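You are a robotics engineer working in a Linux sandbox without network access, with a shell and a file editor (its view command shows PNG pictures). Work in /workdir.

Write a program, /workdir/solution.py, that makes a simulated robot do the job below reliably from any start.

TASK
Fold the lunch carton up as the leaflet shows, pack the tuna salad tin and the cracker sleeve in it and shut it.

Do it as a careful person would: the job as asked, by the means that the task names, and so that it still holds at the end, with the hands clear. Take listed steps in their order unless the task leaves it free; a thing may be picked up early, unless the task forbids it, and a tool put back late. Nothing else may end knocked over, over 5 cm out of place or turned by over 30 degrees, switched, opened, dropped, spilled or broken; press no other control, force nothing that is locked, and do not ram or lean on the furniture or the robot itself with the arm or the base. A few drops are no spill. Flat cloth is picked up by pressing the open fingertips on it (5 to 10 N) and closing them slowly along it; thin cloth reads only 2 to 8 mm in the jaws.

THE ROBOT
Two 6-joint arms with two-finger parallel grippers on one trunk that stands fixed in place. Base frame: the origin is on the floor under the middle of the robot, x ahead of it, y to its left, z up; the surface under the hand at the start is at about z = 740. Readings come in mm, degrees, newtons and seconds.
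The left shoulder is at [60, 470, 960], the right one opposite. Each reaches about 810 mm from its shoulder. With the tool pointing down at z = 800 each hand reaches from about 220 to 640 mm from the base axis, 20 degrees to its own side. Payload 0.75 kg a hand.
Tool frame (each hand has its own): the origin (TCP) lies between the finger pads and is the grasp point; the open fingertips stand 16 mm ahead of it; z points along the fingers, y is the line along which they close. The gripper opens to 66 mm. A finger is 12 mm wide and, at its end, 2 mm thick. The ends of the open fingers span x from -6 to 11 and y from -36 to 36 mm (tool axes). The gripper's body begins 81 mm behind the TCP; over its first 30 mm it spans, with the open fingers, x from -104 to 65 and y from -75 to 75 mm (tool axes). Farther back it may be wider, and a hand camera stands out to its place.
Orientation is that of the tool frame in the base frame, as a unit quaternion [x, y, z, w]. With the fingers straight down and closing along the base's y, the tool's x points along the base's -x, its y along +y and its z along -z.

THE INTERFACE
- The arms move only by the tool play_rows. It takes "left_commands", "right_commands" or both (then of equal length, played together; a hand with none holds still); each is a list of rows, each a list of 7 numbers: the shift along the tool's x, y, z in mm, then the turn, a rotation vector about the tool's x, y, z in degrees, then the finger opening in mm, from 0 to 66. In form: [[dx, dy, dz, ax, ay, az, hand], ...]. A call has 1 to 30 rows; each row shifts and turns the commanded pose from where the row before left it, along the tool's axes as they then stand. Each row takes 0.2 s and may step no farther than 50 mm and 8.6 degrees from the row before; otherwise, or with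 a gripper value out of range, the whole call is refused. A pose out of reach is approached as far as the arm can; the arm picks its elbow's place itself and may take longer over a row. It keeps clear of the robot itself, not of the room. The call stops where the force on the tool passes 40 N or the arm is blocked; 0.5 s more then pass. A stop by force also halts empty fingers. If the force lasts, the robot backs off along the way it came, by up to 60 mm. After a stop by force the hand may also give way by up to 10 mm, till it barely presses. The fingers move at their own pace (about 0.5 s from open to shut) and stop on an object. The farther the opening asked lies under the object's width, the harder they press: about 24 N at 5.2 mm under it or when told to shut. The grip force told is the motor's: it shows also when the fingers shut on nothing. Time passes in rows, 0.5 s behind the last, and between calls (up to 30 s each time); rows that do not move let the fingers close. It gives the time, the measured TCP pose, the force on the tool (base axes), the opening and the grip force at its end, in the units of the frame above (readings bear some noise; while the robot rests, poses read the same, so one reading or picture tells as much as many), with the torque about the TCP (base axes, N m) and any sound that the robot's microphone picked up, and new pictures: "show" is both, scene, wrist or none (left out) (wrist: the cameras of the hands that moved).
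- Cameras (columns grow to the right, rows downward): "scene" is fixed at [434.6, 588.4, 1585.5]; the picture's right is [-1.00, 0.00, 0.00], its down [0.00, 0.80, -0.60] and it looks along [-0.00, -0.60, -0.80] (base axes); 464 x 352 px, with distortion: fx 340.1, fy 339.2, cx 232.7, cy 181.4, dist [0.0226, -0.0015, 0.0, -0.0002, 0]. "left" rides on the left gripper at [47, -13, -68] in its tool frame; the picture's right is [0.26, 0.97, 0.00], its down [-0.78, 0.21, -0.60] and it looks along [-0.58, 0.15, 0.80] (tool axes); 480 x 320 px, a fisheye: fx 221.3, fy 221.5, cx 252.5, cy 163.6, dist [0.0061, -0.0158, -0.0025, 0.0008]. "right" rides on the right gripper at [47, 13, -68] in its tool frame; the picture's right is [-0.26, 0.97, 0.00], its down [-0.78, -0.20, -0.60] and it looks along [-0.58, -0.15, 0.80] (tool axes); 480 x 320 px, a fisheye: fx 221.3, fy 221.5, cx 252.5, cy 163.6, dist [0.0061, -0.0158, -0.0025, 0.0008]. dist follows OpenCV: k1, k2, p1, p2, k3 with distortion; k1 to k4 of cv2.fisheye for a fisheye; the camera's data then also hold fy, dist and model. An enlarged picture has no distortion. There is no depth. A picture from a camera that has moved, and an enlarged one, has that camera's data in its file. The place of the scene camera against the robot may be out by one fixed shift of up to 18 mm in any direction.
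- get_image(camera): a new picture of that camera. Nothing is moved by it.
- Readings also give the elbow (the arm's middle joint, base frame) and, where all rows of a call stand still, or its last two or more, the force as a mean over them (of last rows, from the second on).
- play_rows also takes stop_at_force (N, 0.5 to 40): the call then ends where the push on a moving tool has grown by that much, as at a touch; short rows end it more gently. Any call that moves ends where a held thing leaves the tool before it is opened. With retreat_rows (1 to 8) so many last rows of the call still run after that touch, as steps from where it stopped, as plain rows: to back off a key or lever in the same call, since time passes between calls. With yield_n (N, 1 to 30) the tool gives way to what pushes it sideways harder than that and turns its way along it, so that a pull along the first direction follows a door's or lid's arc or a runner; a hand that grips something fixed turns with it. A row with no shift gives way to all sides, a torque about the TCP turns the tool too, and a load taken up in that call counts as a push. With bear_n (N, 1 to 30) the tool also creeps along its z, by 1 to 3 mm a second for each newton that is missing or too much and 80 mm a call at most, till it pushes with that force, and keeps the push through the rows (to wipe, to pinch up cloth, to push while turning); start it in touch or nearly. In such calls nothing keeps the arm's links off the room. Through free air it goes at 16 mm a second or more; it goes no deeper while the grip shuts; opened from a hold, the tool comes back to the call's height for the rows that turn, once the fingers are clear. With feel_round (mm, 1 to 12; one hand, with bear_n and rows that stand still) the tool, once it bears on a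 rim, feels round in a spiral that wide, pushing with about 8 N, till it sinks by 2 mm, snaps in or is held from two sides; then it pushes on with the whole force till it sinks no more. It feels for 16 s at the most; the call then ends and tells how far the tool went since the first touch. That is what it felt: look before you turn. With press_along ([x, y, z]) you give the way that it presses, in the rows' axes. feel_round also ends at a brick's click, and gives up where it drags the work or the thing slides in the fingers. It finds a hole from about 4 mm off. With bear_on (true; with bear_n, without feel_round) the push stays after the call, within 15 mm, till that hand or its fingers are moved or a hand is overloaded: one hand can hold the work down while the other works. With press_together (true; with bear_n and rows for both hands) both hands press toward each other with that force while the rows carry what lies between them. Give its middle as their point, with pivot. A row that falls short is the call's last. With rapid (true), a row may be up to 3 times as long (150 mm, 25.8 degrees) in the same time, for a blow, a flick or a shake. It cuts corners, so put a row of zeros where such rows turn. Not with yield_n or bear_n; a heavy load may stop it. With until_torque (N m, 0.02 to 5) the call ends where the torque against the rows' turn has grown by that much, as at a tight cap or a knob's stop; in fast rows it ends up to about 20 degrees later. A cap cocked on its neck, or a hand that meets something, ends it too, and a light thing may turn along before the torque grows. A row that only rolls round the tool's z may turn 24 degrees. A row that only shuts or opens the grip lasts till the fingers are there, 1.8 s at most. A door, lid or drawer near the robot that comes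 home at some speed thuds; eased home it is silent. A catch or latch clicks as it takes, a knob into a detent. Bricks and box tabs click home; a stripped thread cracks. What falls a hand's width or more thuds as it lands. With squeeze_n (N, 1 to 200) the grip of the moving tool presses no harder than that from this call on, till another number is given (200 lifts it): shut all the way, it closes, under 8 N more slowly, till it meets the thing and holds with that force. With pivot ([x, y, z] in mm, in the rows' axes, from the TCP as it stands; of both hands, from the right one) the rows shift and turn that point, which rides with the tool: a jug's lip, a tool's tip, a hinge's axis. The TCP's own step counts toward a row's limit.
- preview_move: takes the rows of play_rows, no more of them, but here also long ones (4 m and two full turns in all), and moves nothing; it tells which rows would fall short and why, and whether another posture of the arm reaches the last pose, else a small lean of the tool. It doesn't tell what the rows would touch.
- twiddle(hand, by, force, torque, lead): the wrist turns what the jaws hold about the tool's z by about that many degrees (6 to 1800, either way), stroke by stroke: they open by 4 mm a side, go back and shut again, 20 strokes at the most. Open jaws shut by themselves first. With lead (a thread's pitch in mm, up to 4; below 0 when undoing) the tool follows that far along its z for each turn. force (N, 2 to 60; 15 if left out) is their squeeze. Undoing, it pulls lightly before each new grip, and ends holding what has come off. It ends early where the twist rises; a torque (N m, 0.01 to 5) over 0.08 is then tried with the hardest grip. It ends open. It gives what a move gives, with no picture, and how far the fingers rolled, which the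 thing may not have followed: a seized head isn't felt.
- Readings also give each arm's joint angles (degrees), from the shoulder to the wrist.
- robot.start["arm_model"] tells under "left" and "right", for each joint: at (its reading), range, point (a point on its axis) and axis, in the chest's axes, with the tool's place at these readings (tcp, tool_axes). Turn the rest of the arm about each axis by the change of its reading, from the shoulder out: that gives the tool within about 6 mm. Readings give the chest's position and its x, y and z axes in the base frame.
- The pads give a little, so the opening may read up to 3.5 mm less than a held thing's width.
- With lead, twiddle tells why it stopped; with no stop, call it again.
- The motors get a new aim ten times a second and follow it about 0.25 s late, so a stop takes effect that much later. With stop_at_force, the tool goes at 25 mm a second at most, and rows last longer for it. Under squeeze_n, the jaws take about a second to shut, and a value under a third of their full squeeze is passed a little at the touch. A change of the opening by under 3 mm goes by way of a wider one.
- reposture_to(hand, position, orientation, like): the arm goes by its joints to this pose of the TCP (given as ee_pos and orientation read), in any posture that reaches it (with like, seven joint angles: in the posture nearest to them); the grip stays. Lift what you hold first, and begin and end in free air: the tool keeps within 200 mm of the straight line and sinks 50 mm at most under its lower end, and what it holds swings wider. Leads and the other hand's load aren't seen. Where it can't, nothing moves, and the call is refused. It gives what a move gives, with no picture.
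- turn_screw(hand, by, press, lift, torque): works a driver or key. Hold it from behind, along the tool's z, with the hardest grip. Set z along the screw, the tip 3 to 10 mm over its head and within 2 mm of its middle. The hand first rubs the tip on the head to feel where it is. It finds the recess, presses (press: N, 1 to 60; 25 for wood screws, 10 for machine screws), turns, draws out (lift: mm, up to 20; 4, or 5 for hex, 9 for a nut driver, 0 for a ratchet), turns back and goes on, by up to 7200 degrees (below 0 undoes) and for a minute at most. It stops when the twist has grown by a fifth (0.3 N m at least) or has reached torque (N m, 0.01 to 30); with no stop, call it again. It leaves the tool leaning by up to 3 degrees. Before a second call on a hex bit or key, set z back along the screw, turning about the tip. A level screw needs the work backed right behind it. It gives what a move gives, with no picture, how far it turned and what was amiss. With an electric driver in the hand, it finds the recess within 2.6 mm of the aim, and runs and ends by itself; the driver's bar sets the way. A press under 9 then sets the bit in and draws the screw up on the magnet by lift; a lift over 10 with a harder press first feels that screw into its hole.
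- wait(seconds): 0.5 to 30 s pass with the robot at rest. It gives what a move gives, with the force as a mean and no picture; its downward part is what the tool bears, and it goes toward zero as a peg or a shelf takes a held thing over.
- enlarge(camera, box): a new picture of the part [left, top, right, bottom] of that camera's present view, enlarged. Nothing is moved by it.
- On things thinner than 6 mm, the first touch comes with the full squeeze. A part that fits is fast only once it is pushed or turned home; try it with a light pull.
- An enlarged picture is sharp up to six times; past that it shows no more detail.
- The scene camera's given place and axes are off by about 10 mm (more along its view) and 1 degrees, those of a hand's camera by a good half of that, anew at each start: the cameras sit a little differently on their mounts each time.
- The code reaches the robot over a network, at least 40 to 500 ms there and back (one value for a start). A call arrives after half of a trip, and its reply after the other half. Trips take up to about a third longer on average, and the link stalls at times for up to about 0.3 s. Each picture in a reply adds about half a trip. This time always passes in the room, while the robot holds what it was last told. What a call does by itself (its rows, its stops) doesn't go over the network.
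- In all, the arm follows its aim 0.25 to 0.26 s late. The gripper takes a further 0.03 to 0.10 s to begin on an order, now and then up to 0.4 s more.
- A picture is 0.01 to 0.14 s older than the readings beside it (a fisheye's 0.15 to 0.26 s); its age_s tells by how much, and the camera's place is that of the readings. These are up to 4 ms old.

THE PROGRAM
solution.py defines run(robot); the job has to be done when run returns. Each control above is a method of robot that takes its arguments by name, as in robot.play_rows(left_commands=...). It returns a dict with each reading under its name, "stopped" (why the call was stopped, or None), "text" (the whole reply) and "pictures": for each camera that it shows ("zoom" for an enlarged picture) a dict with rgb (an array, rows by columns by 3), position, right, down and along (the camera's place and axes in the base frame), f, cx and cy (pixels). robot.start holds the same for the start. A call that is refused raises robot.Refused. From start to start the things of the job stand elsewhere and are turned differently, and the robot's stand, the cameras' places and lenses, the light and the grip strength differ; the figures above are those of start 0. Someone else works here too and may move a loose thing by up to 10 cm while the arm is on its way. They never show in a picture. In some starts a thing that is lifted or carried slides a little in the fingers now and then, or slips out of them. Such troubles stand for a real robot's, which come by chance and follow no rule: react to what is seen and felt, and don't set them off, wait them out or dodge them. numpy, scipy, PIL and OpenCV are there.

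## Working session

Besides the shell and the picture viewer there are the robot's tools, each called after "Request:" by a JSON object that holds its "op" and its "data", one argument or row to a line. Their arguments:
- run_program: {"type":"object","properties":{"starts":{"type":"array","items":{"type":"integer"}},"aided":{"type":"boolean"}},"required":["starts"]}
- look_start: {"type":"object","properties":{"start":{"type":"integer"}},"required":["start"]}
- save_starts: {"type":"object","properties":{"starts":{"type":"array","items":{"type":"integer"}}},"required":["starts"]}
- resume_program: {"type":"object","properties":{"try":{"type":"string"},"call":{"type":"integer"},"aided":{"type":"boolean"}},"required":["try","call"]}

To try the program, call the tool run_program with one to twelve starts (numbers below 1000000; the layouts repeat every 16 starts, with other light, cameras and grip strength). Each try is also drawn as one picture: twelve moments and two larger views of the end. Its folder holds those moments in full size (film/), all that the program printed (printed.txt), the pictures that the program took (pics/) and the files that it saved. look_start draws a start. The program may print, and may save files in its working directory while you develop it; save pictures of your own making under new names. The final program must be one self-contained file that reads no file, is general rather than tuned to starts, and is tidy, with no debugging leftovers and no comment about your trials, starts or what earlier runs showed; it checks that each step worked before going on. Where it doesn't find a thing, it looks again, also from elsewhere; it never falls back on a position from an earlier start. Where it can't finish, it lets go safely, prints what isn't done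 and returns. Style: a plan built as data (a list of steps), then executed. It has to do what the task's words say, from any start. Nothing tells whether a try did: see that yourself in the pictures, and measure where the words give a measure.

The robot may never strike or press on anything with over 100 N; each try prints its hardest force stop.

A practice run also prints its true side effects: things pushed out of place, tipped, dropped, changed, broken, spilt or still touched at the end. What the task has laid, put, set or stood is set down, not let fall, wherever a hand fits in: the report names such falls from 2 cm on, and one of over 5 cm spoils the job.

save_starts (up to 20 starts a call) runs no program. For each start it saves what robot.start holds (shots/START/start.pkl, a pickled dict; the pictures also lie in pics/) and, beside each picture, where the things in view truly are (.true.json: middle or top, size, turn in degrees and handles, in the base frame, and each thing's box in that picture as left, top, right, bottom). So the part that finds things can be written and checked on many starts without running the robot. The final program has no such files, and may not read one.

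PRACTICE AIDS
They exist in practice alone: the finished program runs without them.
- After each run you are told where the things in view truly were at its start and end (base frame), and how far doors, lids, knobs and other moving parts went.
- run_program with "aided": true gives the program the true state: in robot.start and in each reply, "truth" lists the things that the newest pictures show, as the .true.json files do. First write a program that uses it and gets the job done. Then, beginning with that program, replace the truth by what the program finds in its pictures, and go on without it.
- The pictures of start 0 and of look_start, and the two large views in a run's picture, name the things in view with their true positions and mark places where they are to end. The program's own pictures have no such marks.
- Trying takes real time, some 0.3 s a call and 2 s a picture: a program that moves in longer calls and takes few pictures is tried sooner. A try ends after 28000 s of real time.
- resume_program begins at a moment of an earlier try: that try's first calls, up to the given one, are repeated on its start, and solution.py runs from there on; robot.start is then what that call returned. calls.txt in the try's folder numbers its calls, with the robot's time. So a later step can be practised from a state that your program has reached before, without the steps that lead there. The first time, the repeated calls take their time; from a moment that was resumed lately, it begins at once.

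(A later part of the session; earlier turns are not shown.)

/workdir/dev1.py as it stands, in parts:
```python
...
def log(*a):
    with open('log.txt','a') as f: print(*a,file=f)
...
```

Request:
{"op": "run_program", "data": {
  "starts": [4,9,3],
  "aided": true
}}

```text
start 4: the program ran to its end; ended at 1317 s after 704 calls; force stops 1, the hardest at 40 N; side effects: none; picture: runs/079_start4/film.png
truly, at the start (base frame, mm): lunch carton middle [354.0, -33.0, 741.0], turned -53.0 degrees; tuna salad tin middle [357.0, 306.0, 749.0], turned -102.0 degrees; lunch carton inside top [357.0, -31.0, 743.0], turned -53.0 degrees; cracker sleeve middle [389.0, -297.0, 749.0], turned -64.0 degrees; lunch carton left lid wing middle [424.0, 138.0, 741.0], turned to 0.0 degrees (shut 90.0, open 0.0); lunch carton left back ear middle [356.0, 95.0, 741.0], turned to 0.0 degrees (shut 90.0, open 0.0); lunch carton left wall top middle [264.0, 86.0, 741.0], turned to -0.0 degrees (shut 90.0, open 0.0); lunch carton left inner wall middle [244.0, 114.0, 741.0], turned to -0.0 degrees (shut 90.0, open 0.0); lunch carton left outer wall middle [285.0, 59.0, 741.0], turned to -0.0 degrees (shut 90.0, open 0.0); lunch carton right front ear middle [352.0, -162.0, 741.0], turned to -0.0 degrees (shut 90.0, open 0.0); lunch carton lid middle [482.0, 63.0, 741.0], turned to -0.0 degrees (shut 90.0, open 0.0); lunch carton back wall middle [419.0, 15.0, 741.0], turned to -0.0 degrees (shut 90.0, open 0.0); lunch carton tuck flap middle [542.0, 108.0, 741.0], turned to -0.0 degrees (shut 90.0, open 0.0); lunch carton right wall top middle [444.0, -153.0, 741.0], turned to -0.0 degrees (shut 90.0, open 0.0); lunch carton right outer wall middle [423.0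, -125.0, 741.0], turned to -0.0 degrees (shut 90.0, open 0.0); lunch carton right inner wall middle [465.0, -180.0, 741.0], turned to -0.0 degrees (shut 90.0, open 0.0)
truly, at the end (base frame, mm): lunch carton middle [343.0, 17.0, 741.0], turned -88.0 degrees; tuna salad tin middle [346.0, -19.0, 752.0], turned -1.0 degrees; lunch carton inside top [347.0, 17.0, 743.0], turned -88.0 degrees; cracker sleeve middle [343.0, 41.0, 752.0], turned -176.0 degrees; lunch carton right wall top middle [346.0, -63.0, 804.0], turned to 94.9 degrees (shut 90.0, open 0.0); lunch carton right lid wing middle [346.0, -54.0, 806.0], turned to 93.4 degrees (shut 90.0, open 0.0); lunch carton left wall top middle [341.0, 97.0, 804.0], turned to 92.8 degrees (shut 90.0, open 0.0); lunch carton left lid wing middle [341.0, 88.0, 806.0], turned to 92.9 degrees (shut 90.0, open 0.0); lunch carton lid middle [354.0, 17.0, 827.0], turned to 65.0 degrees (shut 90.0, open 0.0); lunch carton right outer wall middle [346.0, -66.0, 773.0], turned to 89.6 degrees (shut 90.0, open 0.0); lunch carton tuck flap middle [305.0, 16.0, 822.0], turned to 103.6 degrees (shut 90.0, open 0.0); lunch carton right inner wall middle [346.0, -59.0, 773.0], turned to 84.4 degrees (shut 90.0, open 0.0); lunch carton right front ear middle [319.0, -64.0, 771.0], turned to 89.4 degrees (shut 90.0, open 0.0); lunch carton left outer wall middle [340.0, 101.0, 773.0], turned to 89.6 degrees (shut 90.0, open 0.0); lunch carton left inner wall middle [341.0, 93.0, 774.0], turned to 86.6 degrees (shut 90.0, open 0.0); lunch carton right back ear middle [375.0, -62.0, 773.0], turned to 89.4 degrees (shut 90.0, open 0.0)
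truly, parts that move: lunch carton left lid wing turns from 90 (shut) to 0 (open) degrees: 0 at the start, -0.4 to 172 on the way, 92.9 at the end; lunch carton left back ear turns from 90 (shut) to 0 (open) degrees: 0 at the start, -24.8 to 137.3 on the way, 89.4 at the end; lunch carton left wall top turns from 90 (shut) to 0 (open) degrees: -0 at the start, -0 to 95 on the way, 92.8 at the end; lunch carton left inner wall turns from 90 (shut) to 0 (open) degrees: -0 at the start, -0.1 to 109 on the way, 86.6 at the end; lunch carton left outer wall turns from 90 (shut) to 0 (open) degrees: -0 at the start, -0 to 90.5 on the way, 89.6 at the end; lunch carton right front ear turns from 90 (shut) to 0 (open) degrees: -0 at the start, -26.2 to 172 on the way, 89.4 at the end; lunch carton lid turns from 90 (shut) to 0 (open) degrees: -0 at the start, -4.8 to 95.9 on the way, 65 at the end; lunch carton back wall turns from 90 (shut) to 0 (open) degrees: -0 at the start, -0 to 146.8 on the way, 86.8 at the end

start 9: the program ran to its end; ended at 1112 s after 685 calls; force stops 0; side effects: none; picture: runs/079_start9/film.png
truly, at the start (base frame, mm): lunch carton middle [368.0, 89.0, 741.0], turned -124.0 degrees; tuna salad tin middle [379.0, 353.0, 749.0], turned -112.0 degrees; lunch carton inside top [372.0, 87.0, 743.0], turned -124.0 degrees; cracker sleeve middle [370.0, -192.0, 749.0], turned -124.0 degrees; lunch carton right back ear middle [378.0, -39.0, 741.0], turned to 0.0 degrees (shut 90.0, open 0.0); lunch carton right outer wall middle [305.0, -7.0, 741.0], turned to -0.0 degrees (shut 90.0, open 0.0); lunch carton right wall top middle [286.0, -36.0, 741.0], turned to -0.0 degrees (shut 90.0, open 0.0); lunch carton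 right inner wall middle [267.0, -64.0, 741.0], turned to -0.0 degrees (shut 90.0, open 0.0); lunch carton right lid wing middle [449.0, -78.0, 741.0], turned to 0.0 degrees (shut 90.0, open 0.0); lunch carton back wall middle [436.0, 44.0, 741.0], turned to -0.0 degrees (shut 90.0, open 0.0); lunch carton right front ear middle [247.0, 48.0, 741.0], turned to -0.0 degrees (shut 90.0, open 0.0); lunch carton left inner wall middle [470.0, 242.0, 741.0], turned to -0.0 degrees (shut 90.0, open 0.0); lunch carton lid middle [501.0, 1.0, 741.0], turned to -0.0 degrees (shut 90.0, open 0.0); lunch carton front wall middle [302.0, 133.0, 741.0], turned to 0.0 degrees (shut 90.0, open 0.0); lunch carton left wall top middle [451.0, 214.0, 741.0], turned to -0.0 degrees (shut 90.0, open 0.0); lunch carton left outer wall middle [432.0, 185.0, 741.0], turned to -0.0 degrees (shut 90.0, open 0.0)
truly, at the end (base frame, mm): lunch carton middle [352.0, 21.0, 741.0], turned -92.0 degrees; tuna salad tin middle [350.0, -7.0, 752.0], turned -3.0 degrees; lunch carton inside top [356.0, 21.0, 743.0], turned -92.0 degrees; cracker sleeve middle [354.0, 46.0, 752.0], turned 178.0 degrees; lunch carton left wall top middle [355.0, 102.0, 804.0], turned to 93.3 degrees (shut 90.0, open 0.0); lunch carton right wall top middle [348.0, -59.0, 804.0], turned to 93.3 degrees (shut 90.0, open 0.0); lunch carton left lid wing middle [360.0, 92.0, 786.0], turned to 91.8 degrees (shut 90.0, open 0.0); lunch carton right lid wing middle [354.0, -50.0, 786.0], turned to 92.6 degrees (shut 90.0, open 0.0); lunch carton left outer wall middle [355.0, 105.0, 773.0], turned to 89.5 degrees (shut 90.0, open 0.0); lunch carton right outer wall middle [348.0, -62.0, 773.0], turned to 89.5 degrees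 (shut 90.0, open 0.0); lunch carton left inner wall middle [355.0, 98.0, 773.0], turned to 86.0 degrees (shut 90.0, open 0.0); lunch carton right inner wall middle [349.0, -55.0, 773.0], turned to 86.0 degrees (shut 90.0, open 0.0); lunch carton left front ear middle [324.0, 103.0, 774.0], turned to 89.4 degrees (shut 90.0, open 0.0); lunch carton right front ear middle [317.0, -57.0, 774.0], turned to 89.4 degrees (shut 90.0, open 0.0); lunch carton left back ear middle [385.0, 100.0, 773.0], turned to 89.4 degrees (shut 90.0, open 0.0); lunch carton right back ear middle [379.0, -60.0, 773.0], turned to 89.4 degrees (shut 90.0, open 0.0)
truly, parts that move: lunch carton right back ear turns from 90 (shut) to 0 (open) degrees: 0 at the start, -25.9 to 143.2 on the way, 89.4 at the end; lunch carton right outer wall turns from 90 (shut) to 0 (open) degrees: -0 at the start, -0.2 to 90.5 on the way, 89.5 at the end; lunch carton right wall top turns from 90 (shut) to 0 (open) degrees: -0 at the start, -0 to 94.7 on the way, 93.3 at the end; lunch carton right inner wall turns from 90 (shut) to 0 (open) degrees: -0 at the start, -0 to 109.1 on the way, 86 at the end; lunch carton right lid wing turns from 90 (shut) to 0 (open) degrees: 0 at the start, -0.8 to 172 on the way, 92.6 at the end; lunch carton back wall turns from 90 (shut) to 0 (open) degrees: -0 at the start, -0.2 to 147.2 on the way, 84.8 at the end; lunch carton right front ear turns from 90 (shut) to 0 (open) degrees: -0 at the start, -23 to 172 on the way, 89.4 at the end; lunch carton left inner wall turns from 90 (shut) to 0 (open) degrees: -0 at the start, -0 to 109.3 on the way, 86 at the end

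start 3: the program ran to its end; ended at 624 s after 342 calls; force stops 0; side effects: none; picture: runs/079_start3/film.png
truly, at the start (base frame, mm): lunch carton middle [340.0, 69.0, 741.0], turned -68.0 degrees; tuna salad tin middle [415.0, 351.0, 749.0], turned -63.0 degrees; lunch carton inside top [343.0, 70.0, 743.0], turned -68.0 degrees; cracker sleeve middle [293.0, -229.0, 749.0], turned -82.0 degrees; lunch carton left lid wing middle [451.0, 216.0, 741.0], turned to 0.0 degrees (shut 90.0, open 0.0); lunch carton left back ear middle [375.0, 192.0, 741.0], turned to 0.0 degrees (shut 90.0, open 0.0); lunch carton left inner wall middle [270.0, 239.0, 741.0], turned to -0.0 degrees (shut 90.0, open 0.0); lunch carton left wall top middle [283.0, 207.0, 741.0], turned to -0.0 degrees (shut 90.0, open 0.0); lunch carton left outer wall middle [296.0, 175.0, 741.0], turned to -0.0 degrees (shut 90.0, open 0.0); lunch carton lid middle [487.0, 129.0, 741.0], turned to -0.0 degrees (shut 90.0, open 0.0); lunch carton back wall middle [414.0, 99.0, 741.0], turned to -0.0 degrees (shut 90.0, open 0.0); lunch carton right front ear middle [305.0, -55.0, 741.0], turned to -0.0 degrees (shut 90.0, open 0.0); lunch carton tuck flap middle [557.0, 157.0, 741.0], turned to -0.0 degrees (shut 90.0, open 0.0); lunch carton front wall middle [265.0, 38.0, 741.0], turned to 0.0 degrees (shut 90.0, open 0.0); lunch carton right outer wall middle [383.0, -38.0, 741.0], turned to -0.0 degrees (shut 90.0, open 0.0); lunch carton right wall top middle [396.0, -70.0, 741.0], turned to -0.0 degrees (shut 90.0, open 0.0)
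truly, at the end (base frame, mm): lunch carton middle [402.0, 39.0, 741.0], turned -82.0 degrees; tuna salad tin middle [415.0, 351.0, 749.0], turned -63.0 degrees; lunch carton inside top [406.0, 39.0, 743.0], turned -82.0 degrees; cracker sleeve middle [293.0, -229.0, 749.0], turned -82.0 degrees; lunch carton right lid wing middle [498.0, -43.0, 846.0], turned to 0.4 degrees (shut 90.0, open 0.0); lunch carton left lid wing middle [470.0, 145.0, 846.0], turned to 0.0 degrees (shut 90.0, open 0.0); lunch carton left inner wall middle [379.0, 198.0, 805.0], turned to 1.0 degrees (shut 90.0, open 0.0); lunch carton left wall top middle [383.0, 172.0, 783.0], turned to 0.9 degrees (shut 90.0, open 0.0); lunch carton tuck flap middle [506.0, 54.0, 918.0], turned to 0.3 degrees (shut 90.0, open 0.0); lunch carton right back ear middle [454.0, -41.0, 776.0], turned to 71.2 degrees (shut 90.0, open 0.0); lunch carton left back ear middle [429.0, 133.0, 776.0], turned to 64.8 degrees (shut 90.0, open 0.0); lunch carton left front ear middle [362.0, 112.0, 773.0], turned to 94.5 degrees (shut 90.0, open 0.0); lunch carton right front ear middle [385.0, -43.0, 773.0], turned to 94.6 degrees (shut 90.0, open 0.0); lunch carton left outer wall middle [387.0, 146.0, 761.0], turned to 38.9 degrees (shut 90.0, open 0.0); lunch carton lid middle [484.0, 51.0, 847.0], turned to 0.0 degrees (shut 90.0, open 0.0); lunch carton right wall top middle [425.0, -109.0, 742.0], turned to 1.0 degrees (shut 90.0, open 0.0)
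truly, parts that move: lunch carton left lid wing turns from 90 (shut) to 0 (open) degrees: 0 at the start, 0 to 0 on the way, 0 at the end; lunch carton left back ear turns from 90 (shut) to 0 (open) degrees: 0 at the start, -26.6 to 128.5 on the way, 64.8 at the end; lunch carton left inner wall turns from 90 (shut) to 0 (open) degrees: -0 at the start, -0.1 to 1.2 on the way, 1 at the end; lunch carton left wall top turns from 90 (shut) to 0 (open) degrees: -0 at the start, -0 to 1.2 on the way, 0.9 at the end; lunch carton left outer wall turns from 90 (shut) to 0 (open) degrees: -0 at the start, -0.1 to 84.4 on the way, 38.9 at the end; lunch carton lid turns from 90 (shut) to 0 (open) degrees: -0 at the start, -0.1 to 7.5 on the way, 0 at the end; lunch carton back wall turns from 90 (shut) to 0 (open) degrees: -0 at the start, -0.1 to 147.4 on the way, 72.4 at the end; lunch carton right front ear turns from 90 (shut) to 0 (open) degrees: -0 at the start, -24.9 to 172 on the way, 94.6 at the end
```

```bash
cd /workdir; cat > sm.sh <<'E'
for d in runs/$1*; do echo $d; grep -E "PRINT|FAILED|DONE|PEEK|REFUSED|OOR|$2" $d/log.txt | cut -c1-${3:-150}; grep -c BRANCH $d/moves.txt | grep -v '^0'; done
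E
sh sm.sh 079 heard
```

```text
runs/079_start3
   PEEK 148 raise_back:16 [371.6  40.7  20.7] 6 zB=50 zT=67 zlw=58 zrw=59 F=53
   PEEK 265 raise_side:15 [401.9  37.4   9.1] 3 zlo=81 zli=82 zro=83 F=61
PRINT Trying to roll the left inner wall in: the right hand can't reach [532. -54. 925.]
PRINT Trying to roll the left inner wall in: the right hand can't reach [526. -58. 926.]
PRINT Trying to roll the left inner wall in: the right hand can't reach [526. -55. 927.]
FAILED roll the left inner wall in
runs/079_start4
   PEEK 152 raise_back:16 [367.5   3.2  21.2] 7 zB=50 zT=68 zlw=58 zrw=60 F=54
PRINT Trying to fold the left front ear in: the left front ear crease stands at 2 degrees
   PEEK 299 raise_side:15 [400.1   8.5   7.9] 2 zlo=84 zli=85 zro=87 F=62
   TEXT 334 roll_side:46 ['heard: click']
   PEEK 397 raise_side:15 [406.1   6.5  -6. ] 5 zlo=124 zli=125 zro=91 zri=93
   TEXT 416 roll_side:46 ['heard: click']
   PEEK 624 shut_lid:28 [349.2  28.2  -0.5] 0 B=91 L=63 T=122
   PEEK 629 shut_lid:30 [348.2  22.   -0.7] 0 L=68 T=118
PRINT Trying to shut the lid: the lid crease stands at 61 degrees
   PEEK 663 shut_lid:28 [348.1  23.   -1. ] 0 L=78 T=98
   PEEK 668 shut_lid:30 [348.1  23.8  -1. ] 0 L=91 T=88
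PRINT Trying to shut the lid: the tuck crease stands at 63 degrees
PRINT Trying to shut the lid: stopped in row 9 (left hand): the force on the tool passed its limit at 40 N (the readings are from after the stop); the
FAILED shut the lid
runs/079_start9
   PEEK 174 raise_back:16 [372.4  42.5  20.1] 6 zB=51 zT=68 zlw=59 zrw=60 F=53
   PEEK 290 raise_side:15 [407.6  41.3   8.6] 3 zlo=85 zli=86 zro=88 F=61
PRINT Trying to roll the left inner wall in: the right hand can't reach [525. -47. 927.]
PRINT Trying to roll the left inner wall in: the right hand can't reach [524. -51. 928.]
   TEXT 411 press:5 ['heard: click']
   PEEK 443 raise_side:15 [407.6  40.8  -6.4] 6 zlo=124 zli=124 zro=92 zri=93
   TEXT 465 roll_side:46 ['heard: click']
   PEEK 672 shut_lid:28 [355.5  23.4  -1.6] 0 B=91 L=75 T=105
   PEEK 677 shut_lid:30 [354.6  24.2  -1.8] 0 L=92 T=88
DONE 685 1111.6
```

```bash
cd /workdir; for s in 4 9; do grep -m7 shut_lid runs/079_start$s/moves.txt | cut -c1-110; done; ls runs/079_start4/pics | grep png | tail -42 | tr '\n' ' '
```

```text
619 shut_lid:26 l at [ 60.9 -19.5 189.9] miss [-0.8  0.5  2.2] F [ 1.3 -0.5  2.7] g 45.9 
620 shut_lid:27 l at [ 44.5 -18.4 152.5] miss [2.4 1.6 3. ] F [1.9 0.8 6.8] g 46.2 
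622 shut_lid:28 l at [-14.7 -19.6  80.1] miss [10.6  0.4  7.7] F [0.1 1.9 3.6] g 46.6 
627 shut_lid:30 l at [-18.8 -24.9  81.7] miss [ 8.4 -4.9 15.3] F [-6.3  8.9 16.5] g 49.2 
631 shut_lid:32 l at [-21.7 -25.7  74.2] miss [ 5.5 -5.7  7.8] F [ 1.2 -2.8  5.5] g 60.7 
632 shut_lid:33 l at [-26.6 -18.5 132.9] miss [ 0.6  1.5 -3.5] F [-0.5  1.5 -4.3] g 60.3 
659 shut_lid:26 l at [-32.5 -14.7  80. ] miss [ 0.3  5.3 -0.4] F [-1.5  3.6  2.7] g 46.2 
667 shut_lid:26 l at [ 64.1 -21.9 193.2] miss [ 0.2 -1.9  5.4] F [ 8.2 -6.5  2.7] g 45.9 
668 shut_lid:27 l at [ 43.1 -20.8 153.1] miss [-0.5 -0.8  3.3] F [0.1 0.9 4.9] g 46.1 
670 shut_lid:28 l at [-23.4 -23.7  76.4] miss [ 1.9 -3.7  4.1] F [-3.7  5.6  6.3] g 47.1 
675 shut_lid:30 l at [-26.6 -22.9  67.8] miss [ 0.6 -2.9  1.4] F [-4.9  5.   5.5] g 45.9 
679 shut_lid:32 l at [-25.1 -22.7  68.1] miss [ 2.1 -2.7  1.7] F [-2.4  4.3  2.3] g 59.4 
680 shut_lid:33 l at [-25.6 -20.2 133.7] miss [ 1.6 -0.2 -2.7] F [-0.1  0.4 -4.9] g 59.5 
575_left.png 577_right.png 584_left.png 586_right.png 606_left.png 608_right.png 612_left.png 614_right.png 621_left.png 623_right.png 642_left.png 644_right.png 659_left.png 661_right.png 665_left.png 667_right.png 673_left.png 675_right.png 680_left.png 681_right.png 685_left.png 686_right.png 693_left.png 695_right.png 701_left.png 703_right.png 705_left.png 707_right.png 714_left.png 716_right.png 720_left.png 721_right.png 725_left.png 726_right.png 733_left.png 735_right.png 741_left.png 743_right.png 745_left.png 747_right.png 753_left.png 755_right.png 
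```

```bash
cd /workdir && wc -l src/*.py
```

```text
   97 src/a_geom.py
  130 src/b_carton.py
  312 src/c_vision.py
  205 src/d_motion.py
  653 src/e_steps.py
 1397 total
```

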